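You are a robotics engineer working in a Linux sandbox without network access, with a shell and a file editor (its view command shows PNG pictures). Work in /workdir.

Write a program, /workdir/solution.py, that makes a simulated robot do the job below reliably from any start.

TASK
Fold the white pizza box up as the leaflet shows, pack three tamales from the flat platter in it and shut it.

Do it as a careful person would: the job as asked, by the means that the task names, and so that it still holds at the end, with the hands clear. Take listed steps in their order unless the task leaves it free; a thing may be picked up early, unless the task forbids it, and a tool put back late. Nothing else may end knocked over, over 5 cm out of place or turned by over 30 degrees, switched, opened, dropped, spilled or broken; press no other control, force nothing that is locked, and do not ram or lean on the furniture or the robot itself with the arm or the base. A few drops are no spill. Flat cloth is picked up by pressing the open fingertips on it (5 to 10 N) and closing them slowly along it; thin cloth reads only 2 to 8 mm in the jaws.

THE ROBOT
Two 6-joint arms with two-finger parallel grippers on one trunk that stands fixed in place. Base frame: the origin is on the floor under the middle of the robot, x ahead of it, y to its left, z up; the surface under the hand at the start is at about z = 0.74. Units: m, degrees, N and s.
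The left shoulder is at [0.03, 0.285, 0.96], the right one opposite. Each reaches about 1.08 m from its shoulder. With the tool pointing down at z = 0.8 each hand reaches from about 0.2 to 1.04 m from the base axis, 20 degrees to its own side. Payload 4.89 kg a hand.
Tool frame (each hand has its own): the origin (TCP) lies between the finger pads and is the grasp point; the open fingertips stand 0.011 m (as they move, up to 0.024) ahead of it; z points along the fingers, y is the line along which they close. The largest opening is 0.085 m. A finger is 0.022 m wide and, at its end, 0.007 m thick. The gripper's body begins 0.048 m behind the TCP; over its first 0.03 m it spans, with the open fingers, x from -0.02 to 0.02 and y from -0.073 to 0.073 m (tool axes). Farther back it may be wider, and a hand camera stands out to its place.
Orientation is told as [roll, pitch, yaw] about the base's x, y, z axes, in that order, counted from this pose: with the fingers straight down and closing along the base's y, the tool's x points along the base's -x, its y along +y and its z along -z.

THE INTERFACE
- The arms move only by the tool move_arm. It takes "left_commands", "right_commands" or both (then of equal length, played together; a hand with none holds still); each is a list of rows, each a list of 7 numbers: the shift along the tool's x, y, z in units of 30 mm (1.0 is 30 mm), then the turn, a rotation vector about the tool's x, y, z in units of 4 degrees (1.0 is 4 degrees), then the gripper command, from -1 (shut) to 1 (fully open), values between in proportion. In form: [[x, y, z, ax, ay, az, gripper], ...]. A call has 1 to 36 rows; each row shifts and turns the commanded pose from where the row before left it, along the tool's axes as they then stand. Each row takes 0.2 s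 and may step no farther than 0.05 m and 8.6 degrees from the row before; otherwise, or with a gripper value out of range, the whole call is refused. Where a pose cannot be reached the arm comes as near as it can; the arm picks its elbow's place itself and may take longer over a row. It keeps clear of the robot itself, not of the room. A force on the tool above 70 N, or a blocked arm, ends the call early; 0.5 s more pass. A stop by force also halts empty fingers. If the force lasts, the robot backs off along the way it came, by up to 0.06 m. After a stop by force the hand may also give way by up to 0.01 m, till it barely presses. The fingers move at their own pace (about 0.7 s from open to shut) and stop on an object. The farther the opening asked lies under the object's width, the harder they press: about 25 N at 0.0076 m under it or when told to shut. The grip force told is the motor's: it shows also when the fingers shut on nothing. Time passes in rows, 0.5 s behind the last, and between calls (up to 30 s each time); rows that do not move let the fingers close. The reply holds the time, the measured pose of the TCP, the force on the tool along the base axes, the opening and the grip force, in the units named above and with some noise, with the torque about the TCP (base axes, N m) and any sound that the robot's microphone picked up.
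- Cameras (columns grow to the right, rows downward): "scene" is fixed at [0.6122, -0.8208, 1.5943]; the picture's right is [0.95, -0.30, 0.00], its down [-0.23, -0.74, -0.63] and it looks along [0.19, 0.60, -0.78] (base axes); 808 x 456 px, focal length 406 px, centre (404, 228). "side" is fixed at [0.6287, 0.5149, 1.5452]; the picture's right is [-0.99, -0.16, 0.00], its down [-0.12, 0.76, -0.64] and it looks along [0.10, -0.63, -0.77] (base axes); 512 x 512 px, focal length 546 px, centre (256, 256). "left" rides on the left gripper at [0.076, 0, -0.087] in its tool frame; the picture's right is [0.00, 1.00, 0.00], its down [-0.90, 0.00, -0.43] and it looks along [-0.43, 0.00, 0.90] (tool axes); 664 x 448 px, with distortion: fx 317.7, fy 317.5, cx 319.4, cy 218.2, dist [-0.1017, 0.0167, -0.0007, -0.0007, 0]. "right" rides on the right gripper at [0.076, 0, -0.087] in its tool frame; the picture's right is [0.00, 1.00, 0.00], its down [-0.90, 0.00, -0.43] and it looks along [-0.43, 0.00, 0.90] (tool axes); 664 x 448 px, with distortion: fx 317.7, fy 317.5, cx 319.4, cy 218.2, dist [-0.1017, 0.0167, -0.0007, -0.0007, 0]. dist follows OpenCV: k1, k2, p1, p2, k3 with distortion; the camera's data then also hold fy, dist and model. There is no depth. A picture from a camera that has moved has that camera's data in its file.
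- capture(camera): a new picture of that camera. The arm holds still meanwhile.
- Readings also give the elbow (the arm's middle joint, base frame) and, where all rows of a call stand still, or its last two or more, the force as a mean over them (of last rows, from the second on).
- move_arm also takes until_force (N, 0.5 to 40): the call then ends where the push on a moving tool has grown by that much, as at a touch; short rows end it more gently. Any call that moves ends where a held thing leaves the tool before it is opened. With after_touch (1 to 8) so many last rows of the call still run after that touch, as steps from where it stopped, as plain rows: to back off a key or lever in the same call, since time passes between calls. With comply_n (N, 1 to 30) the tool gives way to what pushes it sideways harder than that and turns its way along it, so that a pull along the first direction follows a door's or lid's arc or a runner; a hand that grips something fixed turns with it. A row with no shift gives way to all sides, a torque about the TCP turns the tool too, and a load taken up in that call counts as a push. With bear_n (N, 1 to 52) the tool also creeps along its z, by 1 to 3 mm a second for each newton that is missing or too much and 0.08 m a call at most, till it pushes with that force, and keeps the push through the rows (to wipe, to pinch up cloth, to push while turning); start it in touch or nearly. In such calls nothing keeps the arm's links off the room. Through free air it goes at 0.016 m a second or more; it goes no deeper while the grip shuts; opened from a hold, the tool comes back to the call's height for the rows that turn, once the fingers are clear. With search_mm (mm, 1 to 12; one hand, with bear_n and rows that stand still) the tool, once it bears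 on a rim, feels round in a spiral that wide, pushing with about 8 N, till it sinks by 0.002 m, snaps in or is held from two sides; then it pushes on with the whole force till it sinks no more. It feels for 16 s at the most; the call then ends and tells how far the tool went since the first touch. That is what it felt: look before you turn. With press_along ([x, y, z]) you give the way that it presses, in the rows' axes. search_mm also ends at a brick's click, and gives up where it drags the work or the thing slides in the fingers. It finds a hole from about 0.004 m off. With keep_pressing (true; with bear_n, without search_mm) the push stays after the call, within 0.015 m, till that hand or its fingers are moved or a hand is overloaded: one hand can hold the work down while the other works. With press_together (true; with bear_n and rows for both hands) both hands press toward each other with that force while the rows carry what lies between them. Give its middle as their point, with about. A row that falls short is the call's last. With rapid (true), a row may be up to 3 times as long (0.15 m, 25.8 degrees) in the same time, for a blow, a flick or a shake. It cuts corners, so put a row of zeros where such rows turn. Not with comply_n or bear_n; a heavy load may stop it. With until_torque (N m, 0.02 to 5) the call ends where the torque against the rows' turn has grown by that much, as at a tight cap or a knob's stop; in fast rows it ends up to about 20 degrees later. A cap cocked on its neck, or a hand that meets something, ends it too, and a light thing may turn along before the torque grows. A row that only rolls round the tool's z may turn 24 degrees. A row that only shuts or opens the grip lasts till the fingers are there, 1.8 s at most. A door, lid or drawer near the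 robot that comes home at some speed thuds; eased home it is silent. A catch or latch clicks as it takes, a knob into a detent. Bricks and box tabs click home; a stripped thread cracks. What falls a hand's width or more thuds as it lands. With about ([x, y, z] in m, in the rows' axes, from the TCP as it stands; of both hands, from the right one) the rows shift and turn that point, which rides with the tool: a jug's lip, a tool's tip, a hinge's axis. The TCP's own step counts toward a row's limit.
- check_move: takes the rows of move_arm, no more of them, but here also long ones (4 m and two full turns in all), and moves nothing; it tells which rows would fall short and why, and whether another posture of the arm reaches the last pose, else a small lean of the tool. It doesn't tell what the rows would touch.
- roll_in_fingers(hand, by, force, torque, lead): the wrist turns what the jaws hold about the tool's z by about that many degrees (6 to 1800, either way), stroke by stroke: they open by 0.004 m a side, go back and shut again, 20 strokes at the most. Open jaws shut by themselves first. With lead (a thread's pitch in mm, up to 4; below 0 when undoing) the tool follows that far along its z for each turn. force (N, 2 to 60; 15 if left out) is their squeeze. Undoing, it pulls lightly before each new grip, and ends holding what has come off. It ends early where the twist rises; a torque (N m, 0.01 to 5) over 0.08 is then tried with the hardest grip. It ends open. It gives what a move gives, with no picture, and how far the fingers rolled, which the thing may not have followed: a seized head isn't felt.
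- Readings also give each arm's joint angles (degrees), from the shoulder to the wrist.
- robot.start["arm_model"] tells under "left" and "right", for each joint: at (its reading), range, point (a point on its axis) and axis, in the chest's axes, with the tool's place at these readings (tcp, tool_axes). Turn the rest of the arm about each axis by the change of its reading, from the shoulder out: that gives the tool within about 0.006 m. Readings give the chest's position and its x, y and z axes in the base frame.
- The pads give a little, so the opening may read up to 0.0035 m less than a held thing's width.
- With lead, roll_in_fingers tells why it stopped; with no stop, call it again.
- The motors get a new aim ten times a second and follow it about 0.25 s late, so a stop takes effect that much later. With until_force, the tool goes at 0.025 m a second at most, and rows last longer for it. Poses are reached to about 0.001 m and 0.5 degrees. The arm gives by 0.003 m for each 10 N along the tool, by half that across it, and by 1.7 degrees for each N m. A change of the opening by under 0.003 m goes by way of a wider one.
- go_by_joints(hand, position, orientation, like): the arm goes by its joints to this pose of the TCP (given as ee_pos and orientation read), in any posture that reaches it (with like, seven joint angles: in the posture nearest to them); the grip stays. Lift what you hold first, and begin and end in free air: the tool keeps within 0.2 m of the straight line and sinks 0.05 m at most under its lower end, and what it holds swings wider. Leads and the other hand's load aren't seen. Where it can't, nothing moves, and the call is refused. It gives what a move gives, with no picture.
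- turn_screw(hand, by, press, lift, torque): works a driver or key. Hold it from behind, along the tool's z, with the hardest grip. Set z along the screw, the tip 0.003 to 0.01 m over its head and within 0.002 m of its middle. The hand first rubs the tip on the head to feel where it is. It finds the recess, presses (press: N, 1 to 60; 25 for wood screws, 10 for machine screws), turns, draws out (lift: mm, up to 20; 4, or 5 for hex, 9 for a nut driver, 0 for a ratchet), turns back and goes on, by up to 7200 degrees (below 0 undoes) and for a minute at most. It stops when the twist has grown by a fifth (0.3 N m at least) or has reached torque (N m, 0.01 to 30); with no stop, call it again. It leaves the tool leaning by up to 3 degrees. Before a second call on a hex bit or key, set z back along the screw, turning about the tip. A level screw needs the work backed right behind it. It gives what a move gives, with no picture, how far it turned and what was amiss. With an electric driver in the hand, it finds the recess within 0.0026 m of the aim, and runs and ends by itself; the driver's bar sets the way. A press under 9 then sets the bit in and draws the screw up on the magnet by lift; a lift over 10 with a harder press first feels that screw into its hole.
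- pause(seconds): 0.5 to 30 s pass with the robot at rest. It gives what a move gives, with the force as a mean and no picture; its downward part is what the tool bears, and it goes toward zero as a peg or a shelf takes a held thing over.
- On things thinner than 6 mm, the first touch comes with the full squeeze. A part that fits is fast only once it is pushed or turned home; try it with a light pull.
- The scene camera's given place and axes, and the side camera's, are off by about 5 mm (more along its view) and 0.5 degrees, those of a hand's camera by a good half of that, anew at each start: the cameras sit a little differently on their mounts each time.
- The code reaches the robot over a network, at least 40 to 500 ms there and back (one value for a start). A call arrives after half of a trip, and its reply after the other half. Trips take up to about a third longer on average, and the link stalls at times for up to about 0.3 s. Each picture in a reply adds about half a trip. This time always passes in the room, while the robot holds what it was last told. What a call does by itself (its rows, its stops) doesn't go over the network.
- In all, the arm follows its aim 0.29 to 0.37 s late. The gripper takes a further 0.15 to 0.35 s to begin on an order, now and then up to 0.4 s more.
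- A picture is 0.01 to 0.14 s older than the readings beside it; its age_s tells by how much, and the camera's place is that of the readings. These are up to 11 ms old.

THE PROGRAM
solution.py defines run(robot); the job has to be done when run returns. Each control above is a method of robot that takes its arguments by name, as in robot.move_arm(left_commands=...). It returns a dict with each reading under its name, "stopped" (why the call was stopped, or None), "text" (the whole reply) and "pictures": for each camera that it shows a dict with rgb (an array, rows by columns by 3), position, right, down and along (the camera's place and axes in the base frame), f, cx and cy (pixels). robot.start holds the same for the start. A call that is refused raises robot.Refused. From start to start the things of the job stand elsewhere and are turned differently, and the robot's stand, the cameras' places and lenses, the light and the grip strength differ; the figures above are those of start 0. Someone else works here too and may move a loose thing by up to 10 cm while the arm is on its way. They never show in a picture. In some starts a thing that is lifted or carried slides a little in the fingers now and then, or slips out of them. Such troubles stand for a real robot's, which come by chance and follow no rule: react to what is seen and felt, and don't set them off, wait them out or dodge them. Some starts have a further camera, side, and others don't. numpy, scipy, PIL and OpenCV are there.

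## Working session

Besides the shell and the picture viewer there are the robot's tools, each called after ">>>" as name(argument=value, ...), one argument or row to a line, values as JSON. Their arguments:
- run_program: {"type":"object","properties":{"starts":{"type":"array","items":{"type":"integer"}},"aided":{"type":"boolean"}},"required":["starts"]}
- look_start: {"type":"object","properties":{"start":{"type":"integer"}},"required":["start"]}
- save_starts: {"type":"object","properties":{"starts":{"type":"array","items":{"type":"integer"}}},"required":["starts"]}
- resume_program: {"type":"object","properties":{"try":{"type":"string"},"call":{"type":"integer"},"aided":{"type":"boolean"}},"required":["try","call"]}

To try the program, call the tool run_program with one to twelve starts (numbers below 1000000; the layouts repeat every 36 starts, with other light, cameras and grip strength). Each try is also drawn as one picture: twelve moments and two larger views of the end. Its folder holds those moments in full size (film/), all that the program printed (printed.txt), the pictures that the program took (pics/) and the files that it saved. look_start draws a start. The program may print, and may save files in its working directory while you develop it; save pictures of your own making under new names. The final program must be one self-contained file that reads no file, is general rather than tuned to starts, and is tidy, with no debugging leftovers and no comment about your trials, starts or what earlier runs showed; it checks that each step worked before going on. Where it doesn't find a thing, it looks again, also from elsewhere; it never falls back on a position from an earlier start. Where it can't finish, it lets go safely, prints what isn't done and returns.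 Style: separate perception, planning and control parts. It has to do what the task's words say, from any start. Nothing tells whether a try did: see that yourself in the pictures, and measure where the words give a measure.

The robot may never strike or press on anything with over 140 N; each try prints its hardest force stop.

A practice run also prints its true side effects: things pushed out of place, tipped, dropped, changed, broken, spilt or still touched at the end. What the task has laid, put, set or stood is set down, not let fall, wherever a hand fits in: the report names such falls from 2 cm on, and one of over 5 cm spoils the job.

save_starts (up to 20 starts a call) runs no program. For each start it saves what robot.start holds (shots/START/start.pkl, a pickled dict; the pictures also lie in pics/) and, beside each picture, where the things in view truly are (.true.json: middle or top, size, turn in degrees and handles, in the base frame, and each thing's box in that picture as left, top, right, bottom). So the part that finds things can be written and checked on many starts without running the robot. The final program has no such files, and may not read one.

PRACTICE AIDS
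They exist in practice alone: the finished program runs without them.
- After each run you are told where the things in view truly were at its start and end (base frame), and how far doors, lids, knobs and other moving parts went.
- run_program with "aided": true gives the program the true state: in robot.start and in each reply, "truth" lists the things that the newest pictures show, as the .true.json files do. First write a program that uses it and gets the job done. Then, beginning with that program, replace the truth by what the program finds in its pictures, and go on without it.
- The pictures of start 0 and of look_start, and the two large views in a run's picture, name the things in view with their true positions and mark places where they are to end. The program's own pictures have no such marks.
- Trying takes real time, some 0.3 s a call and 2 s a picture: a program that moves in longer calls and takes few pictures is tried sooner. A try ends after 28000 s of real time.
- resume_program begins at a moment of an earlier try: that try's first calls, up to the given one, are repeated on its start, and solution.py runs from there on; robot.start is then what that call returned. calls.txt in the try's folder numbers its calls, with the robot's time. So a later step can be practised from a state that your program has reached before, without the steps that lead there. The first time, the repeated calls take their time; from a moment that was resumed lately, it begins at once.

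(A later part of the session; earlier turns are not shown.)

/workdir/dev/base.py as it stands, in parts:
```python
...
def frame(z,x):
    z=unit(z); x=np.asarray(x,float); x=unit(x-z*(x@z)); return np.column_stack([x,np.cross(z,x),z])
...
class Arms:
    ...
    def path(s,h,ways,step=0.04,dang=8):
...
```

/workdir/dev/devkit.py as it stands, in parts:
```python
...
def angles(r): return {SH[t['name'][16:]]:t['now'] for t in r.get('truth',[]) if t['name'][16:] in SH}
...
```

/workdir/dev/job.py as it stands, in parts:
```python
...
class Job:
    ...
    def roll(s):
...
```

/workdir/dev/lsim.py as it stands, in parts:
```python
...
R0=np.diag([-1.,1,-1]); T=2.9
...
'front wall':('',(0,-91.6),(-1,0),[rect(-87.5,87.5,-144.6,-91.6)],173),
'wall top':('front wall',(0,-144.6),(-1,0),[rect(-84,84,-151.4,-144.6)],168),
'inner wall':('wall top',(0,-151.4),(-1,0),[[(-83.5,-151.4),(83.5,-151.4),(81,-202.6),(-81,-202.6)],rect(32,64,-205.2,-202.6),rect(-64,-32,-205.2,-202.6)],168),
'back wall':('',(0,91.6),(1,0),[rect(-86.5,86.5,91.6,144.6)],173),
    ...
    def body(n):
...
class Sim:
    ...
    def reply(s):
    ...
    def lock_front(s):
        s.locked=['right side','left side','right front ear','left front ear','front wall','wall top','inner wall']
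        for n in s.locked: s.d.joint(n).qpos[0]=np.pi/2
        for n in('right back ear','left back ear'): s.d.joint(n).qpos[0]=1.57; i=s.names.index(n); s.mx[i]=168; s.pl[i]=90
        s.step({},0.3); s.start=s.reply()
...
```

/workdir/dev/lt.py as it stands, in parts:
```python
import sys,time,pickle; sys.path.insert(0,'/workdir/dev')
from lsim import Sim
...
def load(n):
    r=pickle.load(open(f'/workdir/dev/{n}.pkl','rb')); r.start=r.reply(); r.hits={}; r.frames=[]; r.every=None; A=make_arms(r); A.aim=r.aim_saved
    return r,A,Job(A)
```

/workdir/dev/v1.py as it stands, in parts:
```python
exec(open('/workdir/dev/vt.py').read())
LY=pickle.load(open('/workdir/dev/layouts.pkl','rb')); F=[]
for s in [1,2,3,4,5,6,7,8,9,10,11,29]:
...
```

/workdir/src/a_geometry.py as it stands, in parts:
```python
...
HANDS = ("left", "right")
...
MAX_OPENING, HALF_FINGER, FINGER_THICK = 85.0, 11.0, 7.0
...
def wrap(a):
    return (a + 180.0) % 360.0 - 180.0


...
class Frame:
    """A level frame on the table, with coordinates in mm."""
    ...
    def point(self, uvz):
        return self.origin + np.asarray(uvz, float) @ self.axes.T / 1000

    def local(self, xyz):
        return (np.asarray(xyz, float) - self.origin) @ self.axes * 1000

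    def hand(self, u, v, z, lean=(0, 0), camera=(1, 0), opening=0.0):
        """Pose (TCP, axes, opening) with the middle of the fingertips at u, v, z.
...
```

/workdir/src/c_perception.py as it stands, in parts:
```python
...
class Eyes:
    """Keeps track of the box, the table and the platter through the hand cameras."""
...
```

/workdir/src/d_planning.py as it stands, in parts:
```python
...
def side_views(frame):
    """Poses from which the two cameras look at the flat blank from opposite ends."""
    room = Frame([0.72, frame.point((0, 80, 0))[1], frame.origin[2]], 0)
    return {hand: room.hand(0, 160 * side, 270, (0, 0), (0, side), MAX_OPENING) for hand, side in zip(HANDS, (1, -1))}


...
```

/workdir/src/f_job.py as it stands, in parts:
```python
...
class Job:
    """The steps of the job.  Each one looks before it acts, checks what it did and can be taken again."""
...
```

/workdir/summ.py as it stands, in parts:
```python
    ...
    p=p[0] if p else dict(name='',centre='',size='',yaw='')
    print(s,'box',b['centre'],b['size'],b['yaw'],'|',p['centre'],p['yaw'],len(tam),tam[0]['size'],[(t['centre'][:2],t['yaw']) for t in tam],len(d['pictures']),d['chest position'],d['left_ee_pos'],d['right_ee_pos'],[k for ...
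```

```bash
        arms.travel({"left": plan.holder("left", -50 * plan.near, -28 * plan.near)(HOVER), "right": feeler(HOVER)})
        views += eyes.take()
        eyes.calibrate(views)
        arms.go("right", feeler(16), step=20)
        if not arms.go("right", feeler(-15), step=1.2, until_force=4):
            raise Trouble("the table isn't felt")
        height = arms.measured("right")[0][2] - tip_ahead(0) - CARD / 1000
        arms.go("right", feeler(HOVER))
        eyes.calibrate(views + eyes.take(), height)
        self.is_surveyed = True

    def look(self):
        """Finds the box anew from where the hands are; it must lie about where they expect it."""
        before = self.eyes.box.frame
        self.eyes.track(self.eyes.take())
        if not before.is_near(self.eyes.box.frame, 15, 5):
            raise Trouble("the box has moved")

    def look_over(self, first=0):
        """Finds box and platter from above, if need be from elsewhere; returns the views."""
        eyes = self.eyes
        for number in range(first, first + 3):
            self.arms.travel(overview(number, eyes.box.frame.origin[1]))
            views = eyes.take()
            try:
                eyes.track(views, **({"reach": 240, "swing": 70} if number > first else {}))
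            except Trouble:
                continue
            eyes.platter = find_platter(views, eyes.height, eyes.edge)
            return views
        raise Trouble("the box isn't found")

    # ---- placing the box

    def place_box(self):
        """Brings the box to where it is worked on, unless it lies there."""
        eyes = self.eyes
        for _ in range(7):
            goal = work_place(eyes.box.frame, eyes.edge, eyes.platter, self.is_locked)
            if eyes.box.frame.is_near(goal, *((16, 4) if self.is_locked else (11, 3.5))):
                return
            (self.carry_box if self.is_locked else self.drag_box)(next_stop(eyes.box.frame, goal, eyes.platter))
        raise Trouble("the box doesn't come to its place")

    def drag_box(self, goal):
        """Slides the card under two pressing hands; it lags a little behind them."""
        arms, eyes = self.arms, self.eyes
        arms.travel({hand: holder(HOVER) for hand, holder in self.plan.draggers(eyes.edge, goal).items()})
        self.look()
        start = eyes.box.frame
        end = start.toward(goal, 1.15, 1.25)
        holders = self.plan.draggers(eyes.edge, end)
        count = int(max(np.linalg.norm(start.local(end.origin)) / 8, abs(wrap(end.yaw - start.yaw)) / 2)) + 1
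        frames = [start.toward(end, t) for t in np.arange(1, count + 1) / count]
        arms.move({hand: [holder(12)] for hand, holder in holders.items()}, step=20, exact=HANDS)
        arms.move({hand: [holder(-7)] for hand, holder in holders.items()}, step=4)
        eyes.expect(frame=goal)
        arms.move({hand: [holder(-7, frame) for frame in frames + [end]] for hand, holder in holders.items()})
        arms.move({hand: [holder(10, end), holder(HOVER, end)] for hand, holder in holders.items()})
        eyes.track(eyes.take())

    def carry_box(self, goal):
        """Slides the box along by its locked front wall."""
        arms, hand = self.arms, self.plan.front_hand
        arms.travel({hand: self.plan.astride_front(36, HOVER + 20), self.plan.lid_hand: self.plan.parked(self.plan.lid_hand)})
        self.look()
        arms.go(hand, self.plan.astride_front(36, 29), step=20, exact=True)
        self.pinch({hand: (self.plan.astride_front(0, 29), 7, 13)})
        self.slide_box(goal, 29)

    def slide_box(self, goal, z):
        start, plan = self.eyes.box.frame, Plan(goal)
        self.eyes.expect(frame=goal, unsure=self.eyes.unsure)
        self.arms.move({plan.front_hand: [Plan(start.toward(goal, t)).astride_front(0, z) for t in np.linspace(0.1, 1, 10)],
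                        plan.lid_hand: [plan.parked(plan.lid_hand)]}, step=12)
        self.arms.go(plan.front_hand, *[plan.astride_front(36, z)] * 4, plan.astride_front(36, HOVER + 30))
        self.eyes.track(self.eyes.take())

    def pinch(self, grips):
        """Shuts the hands; each must then hold card of about the thickness given."""
        self.arms.move({hand: [pose] * 4 for hand, (pose, _, _) in grips.items()})
        for hand, (_, thinnest, thickest) in grips.items():
            if not thinnest < self.arms.opening(hand) < thickest:
                raise Trouble(f"the {hand} hand holds {self.arms.opening(hand):.0f} mm, which isn't the card")

    # ---- folding

    def lift_edge(self, panel):
        """Holds the card down and lifts a panel's edge till a finger fits under it."""
        arms, fold = self.arms, Fold(self.plan, panel)
        arms.travel({fold.holding: fold.holder(HOVER), fold.pusher: fold.beside(HOVER)})
        self.look()
        fold = Fold(self.plan, panel)
        is_flat = self.angle(panel) < 9
        arms.move({fold.holding: [fold.holder(12)], fold.pusher: [fold.beside(12 if is_flat else 50)]}, step=20, exact=HANDS)
        arms.press(fold.holding, fold.holder, 26)
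        for _ in range(4):
            if self.angle(panel) >= 9:
                return
            fold = Fold(self.plan, panel)
            lift, release = fold.lift_way(self.eyes.edge)
            self.eyes.expect(unsure=[sweep(panel, 0, 60)])
            arms.go(fold.pusher, fold.beside(12), step=25)
            arms.go(fold.pusher, *lift, step=4 if panel == "front" else 3)
            arms.go(fold.pusher, *release, step=25)
            self.look()
        raise Trouble("the edge doesn't lift")

    def fold(self, panel, peak, least):
        """Folds a panel over so far that it springs back to `least` degrees or more."""
        arms = self.arms
        self.place_box()
        for extra in (0, 4, 7):
            if self.angle(panel) >= least:
                return
            self.lift_edge(panel)
            fold = Fold(self.plan, panel)
            there, back = fold.fold_way(peak + extra)
            ears = {name: -15 for name, (parent, *_) in PANELS.items() if parent == panel}
            self.eyes.expect({panel: least + 4, **ears}, [sweep(panel, 0, 120)])
            arms.go(fold.pusher, *there)
            arms.wait(1 if panel == "flap" else 5 + extra)
            arms.go(fold.pusher, *back)
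            arms.go(fold.holding, fold.holder(8), fold.holder(HOVER))
            self.look()
        if self.angle(panel) < least - 4:
            raise Trouble(f"it springs back to {self.angle(panel):.0f} degrees")

    def fold_ears(self, end):
        arms = self.arms
        self.place_box()
        pusher, holding = self.plan.hand_at(end), self.plan.hand_at(-end)
        for peak in (165, 168, 171, None):
            ears = [("ear", side, end) for side in (1, -1) if self.angle(("ear", side, end)) < 77]
            if not ears:
                return
            if peak is None:
                raise Trouble("the ears spring back")
            arms.travel({holding: self.plan.holder(holding, -15 * end, -24 * end)(HOVER),
                         pusher: self.plan.ear_way(ears[0][1], end, peak)[0][0]})
            self.look()
            holder = self.plan.holder(holding, -15 * end, -24 * end)
            arms.press(holding, holder, 14)
            self.eyes.expect(dict.fromkeys(ears, 88), [sweep(ear, -30, 125) for ear in ears])
            for _, side, _ in ears:
                there, back = self.plan.ear_way(side, end, peak)
                arms.go(pusher, *there, *there[-1:] * 5, step=30)
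                arms.go(pusher, *back)
            arms.go(holding, holder(8), holder(HOVER))
            self.look()

    def lock_front(self):
        """Raises the front wall, rolls it over the ears and presses its tabs into their slots."""
        if self.angle("front") < 80:
            self.fold_ears(-1)
            self.lift_edge("front")
            approach, rise, upright, roll = self.plan.front_way()
            self.eyes.expect(unsure=[FRONT_ANYHOW])
            for poses, step in ((approach, 45), (rise, 15), (upright, 2), (roll, 4)):
                self.arms.go(self.plan.front_hand, *poses, step=step)
            self.eyes.expect({**LOCKED, "front": 88, "top": 97, "inner": 45})
            try:
                self.look()
            finally:
                self.eyes.expect(LOCKED, [FRONT_ANYHOW])
            z = self.seat_tabs()
            self.slide_box(work_place(self.eyes.box.frame, self.eyes.edge, self.eyes.platter, True), z)
        if self.angle("front") < 80:
            raise Trouble("the front wall springs open")
        self.eyes.expect(LOCKED)
        self.eyes.fixed, self.is_locked = set(LOCKED), True

    def seat_tabs(self):
        """Pinches the rolled wall shut and presses it down till it clicks; returns the height of the pinch."""
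        arms, plan = self.arms, self.plan
        front, presser = plan.front_hand, plan.lid_hand
        closing = [(opening, z) for opening, z in ((26, 18), (22, 19.5), (18, 21), (14, 22.5), (10, 24), (4, 24)) for _ in "12"]
        for attempt in range(3):
            for _ in range(3):
                arms.go(front, *(plan.astride_front(*grip) for grip in [(36, 24), (34, 19), (30, 17), (30, 17), *closing]), step=4)
                if arms.opening(front) < 12:
                    break
            if arms.opening(front) < 7:
                raise Trouble("the front wall isn't rolled over")
            if attempt == 0:
                arms.go(presser, arms.raised(presser, 25), step=10)
                arms.go(presser, plan.over_front(95, 15))
            arms.go(presser, plan.over_front(80), plan.over_front(68), exact=True)
            clicked = False
            for top, z in ((52, 24), (45, 21), (39, 18), (33, 15)):
                arms.move({presser: [plan.over_front(top)], front: [plan.astride_front(7, z)]}, {presser: 2, front: 1})
                if clicked:
                    break
                clicked = arms.heard("click")
            arms.go(presser, plan.over_front(68), step=8)
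            if clicked:
                break
        arms.go(presser, plan.over_front(90), plan.over_front(110, 40), plan.parked(presser))
        return z + 1

    # ---- packing

    def pack(self, count):
        """Lays tamales in the box till `count` of them lie side by side in it."""
        for _ in range(5):
            free, tamale = self.take_stock(count)
            if tamale is None:
                return
            v = min(free, key=lambda v: abs(v - self.plan.frame.local(tamale.origin)[1]) if self.is_inside(tamale) else v)
            self.lay(self.pick(tamale, v), v)
        raise Trouble("the tamales don't come to lie in their places")

    def is_inside(self, tamale):
        return np.all(np.abs(self.plan.frame.local(tamale.origin)[:2]) < SIDE_HINGE)

    def take_stock(self, count):
        """The free slots and the tamale to take next; None if enough are packed."""
        for number in range(3):
            views = self.look_over(number)
            before = self.eyes.box.frame
            self.place_box()
            if self.eyes.box.frame is not before:
                views = self.look_over(number)
            free, others = list(TAMALE_SLOTS), []
            for tamale in find_tamales(views, self.eyes.height, self.eyes.edge):
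                u, v, _ = self.plan.frame.local(tamale.origin)
                slot = min(TAMALE_SLOTS, key=lambda slot: abs(slot - v))
                if slot in free and abs(u) < 15 and abs(v - slot) < 12 and abs(wrap(2 * (tamale.yaw - self.plan.frame.yaw))) < 24:
                    free.remove(slot)
                else:
                    others.append(tamale)
            if not free or len(TAMALE_SLOTS) - len(free) >= count and not any(map(self.is_inside, others)):
                return free, None
            if others:
                return free, min(others, key=lambda tamale: np.linalg.norm(self.plan.frame.local(tamale.origin)))
        raise Trouble("no tamale is seen")

    def pick(self, tamale, v):
        arms, eyes = self.arms, self.eyes
        opening = 52 if self.is_inside(tamale) else 60
        for _ in range(4):
            grip = Grip(tamale, self.plan.slot(v))
            arms.travel({"left": grip.taking(HOVER, opening), "right": self.plan.parked("right")})
            seen = find_tamales(eyes.take(["left"]), eyes.height, eyes.edge, tamale.origin)
            if not seen:
                raise Trouble("the tamale isn't seen from near")
            tamale = min(seen, key=lambda other: np.linalg.norm(other.origin - tamale.origin))
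            tamale = Frame(tamale.origin, grip.tamale.yaw + wrap(2 * (tamale.yaw - grip.tamale.yaw)) / 2)
            if tamale.is_near(grip.tamale, 10, 8):
                break
        grip = Grip(tamale, self.plan.slot(v))
        arms.go("left", grip.taking(HOVER, opening), grip.taking(55, opening), step=15, exact=True)
        if arms.go("left", grip.taking(10.5, opening), step=4, until_force=6):
            raise Trouble("a finger met something on the way down")
        self.carried = grip
        arms.go("left", *[grip.taking(10.5, 0)] * 4)
        if not 30 < arms.opening("left") < 46:
            raise Trouble("the tamale isn't in the fingers")
        arms.go("left", grip.taking(HOVER, 0), step=15, carrying=True)
        return grip

    def lay(self, grip, v):
        arms = self.arms
        arms.go("left", grip.laying(self.plan.slot(v), HOVER, 0), step=25, carrying=True)
        self.look()
        slot = self.plan.slot(v)
        arms.go("left", grip.laying(slot, HOVER, 0), grip.laying(slot, HOVER - 10, 0), step=5, exact=True, carrying=True)
        if self.lower(lambda z: grip.laying(slot, z, 0)) > 25:
            raise Trouble("the tamale rests on something")
        self.carried = None
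        self.release()

    def lower(self, pose_at):
        """Lowers the tamale till it rests; returns the height at which it does."""
        arms = self.arms
        if not arms.go("left", pose_at(20), step=5, until_force=5, carrying=True):
            arms.go("left", pose_at(-4), step=2, until_force=4, carrying=True)
        return 1000 * (arms.measured("left")[0] - pose_at(0)[0])[2]

    def release(self):
        arms = self.arms
        position, axes, _ = arms.aim["left"]
        arms.go("left", *[(position, axes, arms.opening("left") + 7)] * 4)
        arms.go("left", arms.raised("left", 30), step=6)
        arms.go("left", arms.raised("left", 45))

    # ---- shutting

    def is_shut(self):
        return self.angle("back") > 80 and self.angle("back") + self.angle("lid") > 176

    def shut(self):
        if self.is_shut():
            return
        if self.angle("back") < 80 or self.angle("lid") < 76:
            self.place_box()
            self.raise_lid()
            self.tuck_flap()
        for _ in range(2):
            self.press_lid()
            if self.is_shut():
                return
            if self.angle("lid") < 76:
                break
        raise Trouble("the lid doesn't stay shut")

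    def raise_lid(self):
        """Holds the front wall and, by the near wing, creases the back wall so that a finger gets under the lid."""
        arms, plan = self.arms, self.plan
        front, lid = plan.front_hand, plan.lid_hand
        is_flat = self.angle("back") < 14
        arms.travel({front: plan.astride_front(40, 90, -30),
                     lid: plan.astride_wing(0, 40, 90) if is_flat else plan.behind(380, 260)})
        self.look()
        plan = self.plan
        grips = {front: (plan.astride_front(0, 29, -30), 7, 13)}
        if is_flat:
            grips[lid] = (plan.astride_wing(0, 0), 1.5, 5.5)
        arms.move({hand: [(*pose[:2], 40)] for hand, (pose, _, _) in grips.items()}, step=20, exact=HANDS)
        self.pinch(grips)
        if is_flat:
            self.eyes.expect({"back": 30}, [sweep("back", 0, 70)])
            arms.go(lid, *(plan.astride_wing(a, 0) for a in range(4, 73, 4)), step=12)
            arms.go(lid, *(plan.astride_wing(a, 0) for a in range(66, 33, -6)), *[plan.astride_wing(34, 40)] * 4,
                    plan.astride_wing(34, 40, 70), step=30)
            self.look()
            if self.angle("back") < 14:
                raise Trouble("the lid falls back flat")
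            arms.go(lid, plan.behind(300, 230))

    def tuck_flap(self):
        """Swings the lid over, and bends its flap in behind the front wall while the back wall is backed."""
        arms, plan = self.arms, self.plan
        front, lid = plan.front_hand, plan.lid_hand
        self.eyes.expect(unsure=[LID_ANYHOW])
        arms.go(lid, plan.behind(380, 140), plan.behind(380, 60), plan.behind(335, 30))
        arms.go(lid, *(plan.on_lid(a, 0, 150 + a / 9) for a in range(12, 91, 6)), step=25)
        arms.go(lid, plan.on_lid(90, 5, 160), plan.on_lid(90, 10, 160), step=15)
        arms.go(front, *[plan.astride_front(36, 29, -30)] * 3, plan.astride_front(36, 66, -30, -92),
                plan.astride_front(36, 80, -30, -170), plan.on_flap(58, 50, -70))
        arms.go(lid, *(plan.on_lid(90, a, 160 - a / 2) for a in range(15, 61, 3)), step=15)
        self.eyes.expect({"back": 90, "lid": 60})
        try:
            self.look()
        finally:
            self.eyes.expect(unsure=[LID_ANYHOW])
        plan = self.plan
        arms.go(front, plan.on_flap(60, 50, -40, 30), plan.on_flap(60, 50, 0, 20), plan.on_flap(60, 50), step=20, exact=True)
        arms.go(front, plan.on_flap(62, 58), step=3)
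        arms.go(lid, arms.raised(lid, 25), plan.backstop(40, 110), plan.backstop(30), plan.backstop(0), step=30, exact=True)
        arms.go(front, *(plan.on_flap(np.interp(a, (58, 85, 104), (62, 68, 71)), a, (a - 58) / 11.5)
                         for a in np.linspace(58, 104, 9)[1:]), plan.on_flap(79, 104, 4), step=3)
        if np.linalg.norm(arms.force(front)) > 15:
            raise Trouble("the lid jams")
        arms.go(lid, plan.backstop(30), plan.backstop(30, 100))

    def press_lid(self):
        arms, plan = self.arms, self.plan
        front, lid = plan.front_hand, plan.lid_hand
        self.eyes.expect({"back": 90, "lid": 92, "flap": 88}, [LID_ANYHOW])
        arms.go(lid, plan.on_lid(90, 60, 120), plan.on_lid(90, 76, 120), step=30, exact=True)
        arms.go(lid, plan.on_lid(90, 80, 120), step=2)
        if arms.aim[front][0][2] < self.eyes.height + 0.13:
            arms.go(front, plan.on_flap(79, 104, -15), plan.on_flap(79, 104, -50, 30), step=10)
        arms.go(lid, plan.on_lid(90, 86, 120), plan.on_lid(90, 92, 120), step=3)
        arms.go(lid, arms.raised(lid, 10), arms.raised(lid, 100), step=20)
        arms.travel({hand: plan.parked(hand) for hand in HANDS})
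        arms.wait(3)
        self.look()


def run(robot):
    job = Job(robot)
    undone = job.do()
    try:
        job.let_go()
    except (Trouble, robot.Refused) as trouble:
        print(f"Trouble in taking the hands clear: {trouble}")
    print("Not done: " + "; ".join(undone) if undone else "The box is folded, packed and shut.")
E
python3 - <<'E'
p='/workdir/src/e_control.py'; s=open(p).read()
s=s.replace('''    def adopt(self, hand):''','''    def heard(self, sound):
        return sound in str(self.reading.get("heard"))

    def adopt(self, hand):''')
s=s.replace('''    def move(self, ways''','''    def go(self, hand, *poses, exact=False, **options):
        return self.move({hand: list(poses)}, exact=[hand] if exact else [], **options)

    def travel(self, goals):
        """Both hands go straight through free air, and arrive together."""
        count = max(len(self._subdivide(hand, [goal], 40.0, False)) for hand, goal in goals.items())
        self.move({hand: between(self.aim[hand], goal, count) for hand, goal in goals.items()})

    def press(self, hand, pose_at, force):
        """Comes down on the card, at the poses given for each height, till the hand presses with that force."""
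        self.go(hand, pose_at(8), step=20, exact=True)
        self.go(hand, pose_at(CARD - 0.7 * force / self.STIFFNESS), step=2.5)
        self.go(hand, self.raised(hand, -np.clip((force - self.force(hand)[2]) / 2.2, -5, 8)), step=1.5)

    def move(self, ways''')
s=s.replace("    ROWS_PER_CALL = 36\n","    ROWS_PER_CALL = 36\n    STIFFNESS = 1.65  # N per mm\n")
s=s.replace('''class Arms:''','''def between(start, goal, count):
    """Poses at even steps from one pose to another."""
    swing = Rotation.from_matrix(start[1].T @ goal[1]).as_rotvec()
    return [(start[0] + (goal[0] - start[0]) * t, start[1] @ Rotation.from_rotvec(swing * t).as_matrix(), goal[2])
            for t in np.arange(1, count + 1) / count]


class Arms:''').replace("control\n\n\ndef","control\n\ndef")
a=s.index("        position, axes, _ = self.aim[hand]\n        path = []"); b=s.index("        if exact:\n")
s=s[:a]+'''        path = []
        for start, goal in zip([self.aim[hand], *poses], poses):
            swing = np.degrees(Rotation.from_matrix(start[1].T @ goal[1]).magnitude())
            count = max(0.5, 1000 * np.linalg.norm(goal[0] - start[0]) / step, swing / step_degrees)
            path += between(start, goal, int(np.ceil(count - 1e-6)))
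'''+s[b:]
s=s.replace("        if exact:\n            back =","        if exact:\n            position = path[-1][0]\n            back =")
open(p,'w').write('\n'+s.rstrip()+'\n')
E
./mk.py src/*.py; wc -l solution.py; sed -n 1,200p runs/028_start0/calls.txt | awk '{print $4}' | sort | uniq -c; grep -h "short by" -r runs/*/log.txt | head -3
```

```text
1411 solution.py
     52 capture
    141 move_arm
      7 pause
#75 {'right hand out of reach, approached as far as the arm can': 'row 14 (row 14: the arm would meet the other arm; short by 0.015 m and 0.0 degrees)'}
#75 {'right hand out of reach, approached as far as the arm can': 'row 14 (row 14: the arm would meet the other arm; short by 0.015 m and 0.0 degrees)'}
```

```bash
cd /workdir; wc -l src/*.py; cat > dev/lfull.py <<'E'
"""Own rough model with cameras, for logic tests of the whole program."""
import sys,time,pickle; sys.path.insert(0,'/workdir/dev')
import numpy as np, mujoco, cv2
from lsim import Sim,Rot,R0
LY=pickle.load(open('/workdir/dev/layouts.pkl','rb'))
K=np.array([[317.7,0,319.4],[0,317.5,218.2],[0,0,1]]); DIST=np.array([-0.1017,0.0167,-0.0007,-0.0007,0])
CA=np.array([[0,1,0],[-0.9026,0,-0.4305],[-0.4305,0,0.9026]]).T
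_g=np.dstack(np.meshgrid(np.arange(332)*2+.5,np.arange(224)*2+.5)).reshape(-1,1,2)
_u=cv2.undistortPoints(_g,K,DIST).reshape(-1,2); RAYS=np.c_[_u,np.ones(len(_u))]; RAYS/=np.linalg.norm(RAYS,axis=1,keepdims=True)
class Full(Sim):
    spare=None; hook=None
    def __init__(s,n,seed=0):
        L=LY[n]; super().__init__(L['box'][:2],L['box'][2],L['tam'],L['edge'],seed=seed); s.edge=L['edge']
        s.lens={h:(s.rng.normal(size=3)*0.0018,Rot.from_rotvec(s.rng.normal(size=3)*0.2,degrees=True).as_matrix()) for h in('left','right')}
        m=s.m; s.col=np.zeros((m.ngeom+1,3)); s.card=np.zeros(m.ngeom+1,bool); s.minspare={'left':99,'right':99}
        for g in range(m.ngeom):
            n=m.geom(g).name
            s.col[g]=(140,102,80) if n=='table' else (70,120,135) if n=='platter' else (220,200,148) if n.startswith('tam') else (35,35,35) if '_' in n else (215,215,215)
            s.card[g]=s.col[g,0]==215
            if n.endswith(('_cam','_stalk')): m.geom_group[g]=3
        s.col[-1]=(215,170,115)
    def capture(s,camera):
        m,d=s.m,s.d; s.step({},0.1); b=d.body(camera); R=b.xmat.reshape(3,3); pos=b.xpos+R@[.076,0,-.087]; A=R@CA
        dp,dR=s.lens[camera]; eye=pos+A@dp; V=np.ascontiguousarray(RAYS@(A@dR).T); n=len(V); gid=np.zeros(n,np.int32); dist=np.zeros(n)
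        grp=np.array([1,0,0,0,0,0],np.uint8)
        try: mujoco.mj_multiRay(m,d,eye,V.ravel(),grp,1,-1,gid,dist,n,3.)
        except TypeError: mujoco.mj_multiRay(m,d,eye,V.ravel(),grp,1,-1,gid,dist,None,n,3.)
        im=s.col[gid]; c=np.flatnonzero(s.card[gid]); bd=m.geom_bodyid[gid[c]]; N=d.xmat[bd][:,[2,5,8]]
        z=np.sum((eye+V[c]*dist[c,None]-d.xpos[bd])*N,1); im[c]*=(0.8+0.2*np.abs(N[:,2]))[:,None]; im[c[np.abs(z)<0.00143]]=(135,105,75)
        im=cv2.resize(im.reshape(224,332,3).astype(np.float32),(664,448),interpolation=cv2.INTER_LINEAR)
        pic=dict(rgb=np.uint8(np.clip(im,0,255)),position=pos,right=A[:,0],down=A[:,1],along=A[:,2],f=317.7,fy=317.5,cx=319.4,cy=218.2,dist=DIST)
        return dict(pictures={camera:pic},truth=s.reply()['truth'],text='',stopped=None)
    def ang(s,n): return np.degrees(s.d.joint(n).qpos[0])
    def step(s,target,dur,until=None):
        for h,p in target.items():
            sp=Full.spare(h,(*p,0)); s.minspare[h]=min(s.minspare[h],sp)
            if sp<0: s.short=(h,sp)
        if s.hook: s.hook(s)
        return super().step(target,dur,until)
    def move_arm(s,**kw):
        s.short=None; r=super().move_arm(**kw)
        if not getattr(s,'locked',()) and s.ang('front wall')>82 and s.ang('wall top')+s.ang('inner wall')>150 and min(r['left_ee_pos'][2],r['right_ee_pos'][2])<0.8 and max(r['left_ee_pos'][2],r['right_ee_pos'][2])<0.816 and min(r['left_opening'],r['right_opening'])<0.002 and max(r['left_opening'],r['right_opening'])<0.02 and not getattr(s,'nolock',0):
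            s.lock_front(); r=s.reply(); r['heard']='click, click'
        if s.short: r['reach']=f'{s.short[0]} short by {s.short[1]:.1f}'
        return r
    def shove(s,what,dx,dy,dyaw=0):
        a=s.m.jnt_qposadr[s.m.body(what).jntadr[0]]; q=s.d.qpos; q[a:a+2]+=dx,dy
        q[a+3:a+7]=np.roll((Rot.from_euler('z',dyaw,degrees=True)*Rot.from_quat(np.roll(q[a+3:a+7],-1))).as_quat(),1); mujoco.mj_forward(s.m,s.d)
E
cat > dev/hook.py <<'E'


# ---- development hooks (not part of the final program)
import pickle, traceback
SH={'right side':('side',1),'left side':('side',-1),'right front ear':('ear',1,-1),'left front ear':('ear',-1,-1),'right back ear':('ear',1,1),'left back ear':('ear',-1,1),'front wall':'front','wall top':'top','inner wall':'inner','back wall':'back','lid':'lid','right lid wing':('wing',1),'left lid wing':('wing',-1),'lid flap':'flap'}
PIV={'right side':(86.5,0),'left side':(-86.5,0),'front wall':(0,-91.6),'back wall':(0,91.6)}
ECHO=False; NCALL=[0]; TRUTH={}; NOW=[0]; SAVE=True
def nm(n): return n if isinstance(n,str) else n[0][0].upper()+''.join('+' if k>0 else '-' for k in n[1:])
def log(*a):
    s=f'#{NCALL[0]} {NOW[0]:.0f}s '+' '.join(map(str,a))
    if ECHO: print(s)
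    else: open('log.txt','a').write(s+'\n')
def true_frame():
    T={k[16:]:t for k,t in TRUTH.items() if k.startswith('white pizza box')}
    if '' not in T: return None
    a=[(0,0)]+[uv for n,uv in PIV.items() if n in T]; b=[T['']['centre'][:2]]+[T[n]['pivot'][:2] for n in PIV if n in T]
    a=np.array(a)/1000; b=np.array(b); y0=np.radians(T['']['yaw'])
    H=(a-a.mean(0)).T@(b-b.mean(0))+0.01*np.array([[np.cos(y0),np.sin(y0)],[0,0]])
    y=np.arctan2(H[0,1]-H[1,0],H[0,0]+H[1,1]); R=np.array([[np.cos(y),-np.sin(y)],[np.sin(y),np.cos(y)]])
    return Frame([*(b.mean(0)-R@a.mean(0)),0.74],np.degrees(y))
def true_angles(): return {SH[k[16:]]:t['now'] for k,t in TRUTH.items() if k[16:] in SH}
def state():
    f=true_frame(); return (f'{f.origin[0]*1000:.0f},{f.origin[1]*1000:.0f},{f.yaw:.0f} ' if f else '')+' '.join(f'{nm(n)}={a:.0f}' for n,a in true_angles().items() if abs(a)>1.5)
class Spy:
    def __init__(s,r): s._r=r; s.start=r.start; s.Refused=r.Refused
    def __getattr__(s,k):
        def f(**kw):
            r=getattr(s._r,k)(**kw); NCALL[0]+=1; NOW[0]=r.get('time_s',NOW[0])
            if k!='capture' or kw['camera']=='left': TRUTH.clear()
            for i,t in enumerate(r.get('truth',[])): TRUTH[t['name']+(str(np.round(t['centre'],2)) if t['name']=='tamale' else '')]=t
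            ex={a:b for a,b in r.items() if isinstance(b,(str,list)) and b and not a.startswith(('left_','right_','chest','text','truth','left joints','right joints','taken'))}
            if ex: log(str(ex)[:200])
            if k!='capture' and not ECHO:
                g=lambda h:f"{np.round(np.array(r[h+'_ee_pos'])*1000).astype(int).tolist()} F{np.round(r[h+'_ft_force']).astype(int).tolist()} o{r[h+'_opening']*1000:.1f}"
                tm=[(*np.round(np.array(t['centre'])*1000).astype(int).tolist(),t['yaw'],t.get('tilt')) for t in r.get('truth',[]) if t['name']=='tamale']
                open('moves.txt','a').write(f"#{NCALL[0]} {NOW[0]:.0f}s L{g('left')} R{g('right')} {state()} {tm}\n")
            return r
        return f
_locate=locate_box
def locate_box(views,box,loose=(),unsure=(),**kw):
    f=_locate(views,box,loose,unsure,**kw); T=true_frame(); ta=true_angles(); un={n for c in unsure for n in c[0]}
    e=np.round([*T.local(f.box.frame.origin)[:2],wrap(f.box.frame.yaw-T.yaw)],1).tolist() if T else ''
    o=f.box.frame
    log(f'look {o.origin[0]*1000:.0f},{o.origin[1]*1000:.0f},{wrap(o.yaw):.0f} err{e} n{f.found} s{f.share:.2f} d{f.doubt:.1f}',' '.join(f"{nm(n)}={a:.0f}"+(f'({ta[n]:.0f})' if n in ta else '') for n,a in f.box.angles.items() if n in un or abs(ta.get(n,a)-a)>4))
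    if SAVE:
        vs=[({**v.picture,'rgb':cv2.imencode('.png',v.picture['rgb'])[1]},v.lens.error,v.lens.tint,v.opening) for v in views]
        pickle.dump((vs,(box.frame.origin,box.frame.yaw,box.angles),list(loose),list(unsure),kw,(o.origin,o.yaw,f.box.angles),dict(TRUTH)),open(f'look_{NCALL[0]:03d}.pkl','wb'))
    return f
_cal=Eyes.calibrate
def cal(s,views,height=None):
    _cal(s,views,height); T=true_frame(); log('cal',np.round([*T.local(s.box.frame.origin),wrap(s.box.frame.yaw-T.yaw)],1) if T else s.box.frame.origin,s.edge,[l.error.round(1).tolist() for l in s.lenses.values()])
Eyes.calibrate=cal
_ft=find_tamales
def find_tamales(views,height,edge,around=None):
    out=_ft(views,height,edge,around); tr=[t for t in TRUTH.values() if t['name']=='tamale']; o=[]
    for t in out:
        k=min(tr,key=lambda a:np.hypot(*(t.origin[:2]-a['centre'][:2])),default=None)
        o.append(f"{t.origin[0]*1000:.0f},{t.origin[1]*1000:.0f},{t.yaw:.0f}"+(str(np.round([*t.local(k['centre'])[:2],wrap(2*(k['yaw']-t.yaw))/2]).astype(int).tolist()) if k else ''))
    log('tamales',*o); return out
find_tamales.__name__='ft'
_persist=Job.persist
def persist(s,words,step):
    def st():
        log('==',words)
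        try: step()
        except Trouble as e: log('TROUBLE',e,'|',state()); raise
    return _persist(s,words,st)
Job.persist=persist
_run=run
def run(robot):
    try: _run(Spy(robot))
    except Exception: log(traceback.format_exc()); print('CRASH')
    log('END',state())
E
cat > dev/lr.py <<'E'
import glob,sys
exec(open('/workdir/dev/lfull.py').read())
for _f in sorted(glob.glob('/workdir/src/*.py'))+['/workdir/dev/hook.py']: exec(compile(open(_f).read(),_f,'exec'))
ECHO=True; SAVE=False; Full.spare=staticmethod(reach_to_spare)
if __name__=='__main__' and len(sys.argv)>1:
    for n in sys.argv[1:]:
        t0=time.time(); r=Full(int(n),int(n)); NCALL[0]=0; run(r); print(r.hits,r.minspare,time.time()-t0)
E
time python3 dev/lr.py 0 2>&1 | cut -c1-220
```

```text
  106 src/a_geometry.py
  108 src/b_box.py
  324 src/c_perception.py
  261 src/d_planning.py
  130 src/e_control.py
  482 src/f_job.py
 1411 total
#1 2s == finding the box
#3 2s look 747,-258,-171 err[3.6, 0.1, 0.0] n350 s0.69 d0.3 
#3 2s cal [1.  0.4 0.  0. ] None [[-1.3, -0.5, 0.5, 0.1, 0.0, 0.0], [1.3, 0.8, -1.2, -0.2, -0.1, -0.0]]
#4 5s {'reach': 'left short by -19.3'}
#4 5s TROUBLE reach: left short by -19.3 | 751,-257,-171 
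Trouble in finding the box: reach: left short by -19.3
#5 6s {'reach': 'left short by -19.3'}
Trouble in finding the box: reach: left short by -19.3
#6 6s {'reach': 'left short by -19.3'}
Trouble in finding the box: reach: left short by -19.3
#7 7s {'reach': 'left short by -19.3'}
Trouble in finding the box: reach: left short by -19.3
#8 8s {'reach': 'left short by -19.3'}
Trouble in finding the box: reach: left short by -19.3
#9 9s {'reach': 'left short by -19.3'}
Trouble in taking the hands clear: reach: left short by -19.3
Not done: finding the box; folding up the near side; folding up the far side; folding in the back ears; folding in the front ears; locking the front wall; folding up the near wing; folding up the far wing; folding up the
#9 9s END 751,-257,-171 
{} {'left': np.float64(-19.33531855538284), 'right': np.float64(84.67733020322498)} 4.04685378074646
real	0m5.314s
user	0m4.579s
sys	0m1.012s
```

```bash
cd /workdir; python3 - <<'E'
p='src/d_planning.py'; s=open(p).read()
s=s.replace('''    room = Frame([0.72, frame.point((0, 80, 0))[1], frame.origin[2]], 0)
    return {hand: room.hand(0, 160 * side, 270, (0, 0), (0, side), MAX_OPENING) for hand, side in zip(HANDS, (1, -1))}''','''    room = Frame([0.7, np.clip(frame.point((0, 80, 0))[1], -0.32, 0.0), frame.origin[2]], 0)
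    return {hand: room.hand(0, 190 * side, 250, (0, 5 * side), (0, side), MAX_OPENING) for hand, side in zip(HANDS, (1, -1))}''')
open(p,'w').write(s)
E
time python3 dev/lr.py 0 2>&1 | cut -c1-220
```

```text
#1 2s == finding the box
#3 2s look 747,-258,-171 err[3.6, 0.1, 0.0] n350 s0.69 d0.3 
#3 2s cal [1.  0.4 0.  0. ] None [[-1.3, -0.5, 0.5, 0.1, 0.0, 0.0], [1.3, 0.8, -1.2, -0.2, -0.1, -0.0]]
#6 5s cal [-0.  -0.   0.   0.1] 0.5720000000000002 [[0.2, 0.4, 1.4, 0.1, -0.1, 0.0], [1.6, 1.7, -1.2, -0.3, -0.0, -0.0]]
#9 8s cal [0.1 0.1 0.  0. ] 0.5720000000000002 [[0.1, 0.2, 1.3, 0.1, -0.1, 0.1], [2.3, 1.6, -1.2, -0.3, -0.1, -0.0]]
#11 12s {'stopped': 'force changed as was asked'}
#14 13s cal [0.1 0.2 0.3 0. ] 0.5720000000000002 [[0.0, 0.5, 1.1, 0.1, -0.1, 0.1], [2.3, 1.7, -1.5, -0.3, -0.1, -0.0]]
#14 13s == folding up the near side
#17 16s look 751,-257,-171 err[0.1, 0.3, 0.0] n425 s0.95 d0.2 
#24 27s look 664,-202,-180 err[0.2, 0.2, 0.1] n444 s0.98 d0.2 
#27 30s look 664,-202,-180 err[0.3, 0.1, 0.1] n421 s0.97 d0.2 
#36 45s look 669,-203,-179 err[0.2, 0.5, 0.1] n201 s0.96 d0.3 S+=21(22)
#42 57s look 672,-203,-178 err[0.3, 0.3, -0.1] n336 s0.87 d0.2 S+=83(83) E+-=-5(-0)
#42 57s == folding up the far side
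#45 60s look 672,-202,-178 err[0.1, 0.2, -0.1] n349 s0.99 d0.2 
#54 74s look 667,-203,-179 err[0.2, 0.4, 0.0] n178 s0.96 d0.3 S-=21(21)
#60 86s look 665,-203,180 err[0.2, 0.3, -0.0] n241 s0.80 d0.3 S-=83(83) E-+=-13(-0)
#60 86s == folding in the back ears
#63 89s look 665,-203,-180 err[0.2, 0.2, 0.0] n332 s0.89 d0.3 E-+=-15(-0)
#73 108s look 665,-204,180 err[0.1, 0.4, -0.1] n246 s0.93 d0.6 E++=94(94) E-+=96(96)
#73 108s == folding in the front ears
#76 111s look 665,-204,180 err[-0.1, 0.2, -0.1] n276 s0.93 d0.4 
#86 131s look 665,-203,179 err[-0.3, 0.2, 0.1] n270 s0.94 d0.4 E+-=94(93) E--=93(93)
#86 131s == locking the front wall
#89 134s look 665,-203,180 err[-0.1, 0.1, 0.2] n221 s0.93 d0.3 
#99 152s look 665,-206,180 err[-0.1, 1.5, 0.2] n89 s0.94 d1.1 front=13(12) top=0(4)
#105 168s look 666,-210,180 err[-0.5, 0.1, -0.1] n123 s0.88 d1.0 top=87(95) inner=39(54)
#106 172s {'heard': 'click, click'}
#133 219s look 671,-106,-180 err[0.2, 0.2, 0.0] n272 s0.97 d0.5 front=91(90) top=58(90) inner=49(90)
#133 219s == folding up the near wing
#136 222s look 671,-107,-180 err[0.2, 0.5, -0.0] n288 s0.95 d0.3 
#145 238s look 670,-108,-179 err[0.5, 1.0, 0.1] n130 s0.94 d0.8 W+=21(22)
#151 250s look 670,-107,-179 err[0.1, 0.4, 0.0] n249 s0.94 d0.4 W+=98(98)
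#151 250s == folding up the far wing
#154 252s look 670,-107,-179 err[0.3, 0.4, 0.1] n247 s0.96 d0.4 
#163 267s look 669,-108,-180 err[0.6, 0.7, 0.2] n115 s0.89 d0.6 W-=20(20)
#169 279s look 670,-108,-180 err[0.2, 0.5, 0.1] n189 s0.94 d0.4 W-=97(97)
#169 279s == folding up the flap
#172 282s look 670,-107,-180 err[0.2, -0.2, 0.0] n191 s0.94 d0.5 
#181 296s look 670,-106,-180 err[0.1, 0.8, 0.0] n72 s0.95 d1.1 flap=22(21)
#187 304s look 670,-106,-180 err[0.2, 0.5, 0.0] n175 s0.94 d0.6 flap=48(47)
#187 304s == packing the first tamale
#190 308s look 670,-105,180 err[-0.1, 0.3, -0.0] n399 s0.95 d0.4 E++=96(90) E-+=96(90)
#190 308s tamales 726,113,136[-1, 2, 1] 836,212,138[2, -1, -2] 781,164,134[-1, 2, -3]
#192 311s tamales 731,105,137[8, 0, 0] 836,211,137[3, -2, -1]
#199 321s look 670,-105,-180 err[-0.3, 0.3, -0.0] n176 s0.91 d0.6 
#202 327s {'stopped': 'force changed as was asked'}
#208 334s look 670,-104,-180 err[-0.1, 0.2, 0.0] n398 s0.89 d0.4 
#211 337s look 671,-104,180 err[-0.4, 0.4, -0.1] n246 s0.94 d0.4 
#217 347s look 672,-231,180 err[-0.2, 0.3, -0.1] n227 s0.97 d0.4 
#220 350s look 672,-231,-180 err[0.0, 0.2, 0.0] n345 s0.90 d0.4 
#220 350s tamales 663,-191,-1[0, 3, 1] 781,159,132[3, -1, -1] 839,224,135[-4, 9, 1]
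#220 350s == packing the second tamale
#223 351s look 671,-231,-180 err[0.2, 0.2, 0.0] n338 s0.89 d0.4 
#226 354s look 672,-231,180 err[-0.3, 0.3, -0.1] n254 s0.96 d0.4 
#232 362s look 671,-291,-180 err[-0.4, 0.5, -0.0] n230 s0.97 d0.4 
#235 366s look 670,-291,-180 err[-0.1, 0.1, 0.0] n309 s0.88 d0.4 
#235 366s tamales 663,-252,-0[-1, 4, 0] 833,210,135[2, -4, 1] 781,158,131[3, -2, 0]
#237 369s tamales 782,160,131[3, 0, 0] 832,223,144[-8, 5, -8]
#244 382s look 670,-291,-180 err[-0.1, 0.4, 0.0] n220 s0.92 d0.5 
#247 389s {'stopped': 'force changed as was asked'}
#253 396s look 671,-291,-180 err[-0.7, 0.2, -0.0] n309 s0.87 d0.4 
#253 396s tamales 667,-295,-0[0, -5, 0] 662,-248,-0[0, 3, 0] 834,210,136[2, -4, 0]
#253 396s == packing the third tamale
#256 397s look 671,-291,-180 err[-0.4, 0.3, 0.0] n310 s0.88 d0.4 
#256 397s tamales 666,-295,0[0, -5, 0] 662,-248,-0[0, 3, 0] 834,210,136[2, -4, 0]
#256 397s TROUBLE out of the left hand's reach | 670,-291,-180 S+=90 S-=90 E++=90 E+-=90 E-+=90 E--=90 front=90 top=90 inner=90 W+=94 W-=93 flap=45
Trouble in packing the third tamale: out of the left hand's reach
#261 400s look 670,-291,-180 err[-0.1, 0.3, 0.1] n308 s0.88 d0.4 
#261 400s == packing the third tamale
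#264 401s look 670,-291,-180 err[-0.2, 0.3, 0.1] n308 s0.88 d0.4 
#264 401s tamales 668,-296,-0[-1, -4, 0] 663,-248,-0[-1, 3, 0] 834,210,135[2, -4, 1]
#264 401s TROUBLE out of the left hand's reach | 670,-291,-180 S+=90 S-=90 E++=90 E+-=90 E-+=90 E--=90 front=90 top=90 inner=90 W+=94 W-=93 flap=45
Trouble in packing the third tamale: out of the left hand's reach
#269 404s look 670,-291,-180 err[0.3, 0.1, 0.1] n323 s0.97 d0.4 
#269 404s == packing the third tamale
#272 405s look 671,-291,-180 err[-0.3, 0.3, 0.0] n312 s0.89 d0.4 
#272 405s tamales 667,-297,1[0, -3, -1] 662,-248,1[0, 3, -1] 834,210,136[2, -4, 0]
#272 405s TROUBLE out of the left hand's reach | 670,-291,-180 S+=90 S-=90 E++=90 E+-=90 E-+=90 E--=90 front=90 top=90 inner=90 W+=94 W-=93 flap=45
Trouble in packing the third tamale: out of the left hand's reach
#277 408s look 670,-291,-180 err[0.1, 0.4, 0.0] n316 s0.89 d0.4 
#277 408s == packing the third tamale
#280 409s look 670,-291,-180 err[0.6, -0.1, 0.0] n320 s0.96 d0.4 
#280 409s tamales 667,-296,0[0, -4, 0] 662,-247,0[0, 2, 0] 834,210,135[2, -4, 1]
#280 409s TROUBLE out of the left hand's reach | 670,-291,-180 S+=90 S-=90 E++=90 E+-=90 E-+=90 E--=90 front=90 top=90 inner=90 W+=94 W-=93 flap=45
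Trouble in packing the third tamale: out of the left hand's reach
#285 412s look 670,-291,-180 err[-0.1, 0.1, 0.0] n305 s0.88 d0.4 
#285 412s == packing the third tamale
#288 413s look 670,-291,-180 err[-0.3, 0.1, 0.0] n305 s0.87 d0.4 
#288 413s tamales 668,-297,-1[-1, -3, 1] 662,-248,-0[0, 3, 0] 834,210,136[2, -4, 0]
#288 413s TROUBLE out of the left hand's reach | 670,-291,-180 S+=90 S-=90 E++=90 E+-=90 E-+=90 E--=90 front=90 top=90 inner=90 W+=94 W-=93 flap=45
Trouble in packing the third tamale: out of the left hand's reach
Not done: packing the third tamale; shutting the box
#290 415s END 670,-291,-180 S+=90 S-=90 E++=90 E+-=90 E-+=90 E--=90 front=90 top=90 inner=90 W+=94 W-=93 flap=45
{('right_backa', 'right back ear0'): np.float64(2.2), ('right_fola', 'right back ear0'): np.float64(3.3), ('right_backa', 'left back ear0'): np.float64(3.6), ('left_backb', 'right front ear0'): np.float64(3.2), ('left_fo
real	1m33.106s
user	1m40.614s
sys	0m1.843s
```

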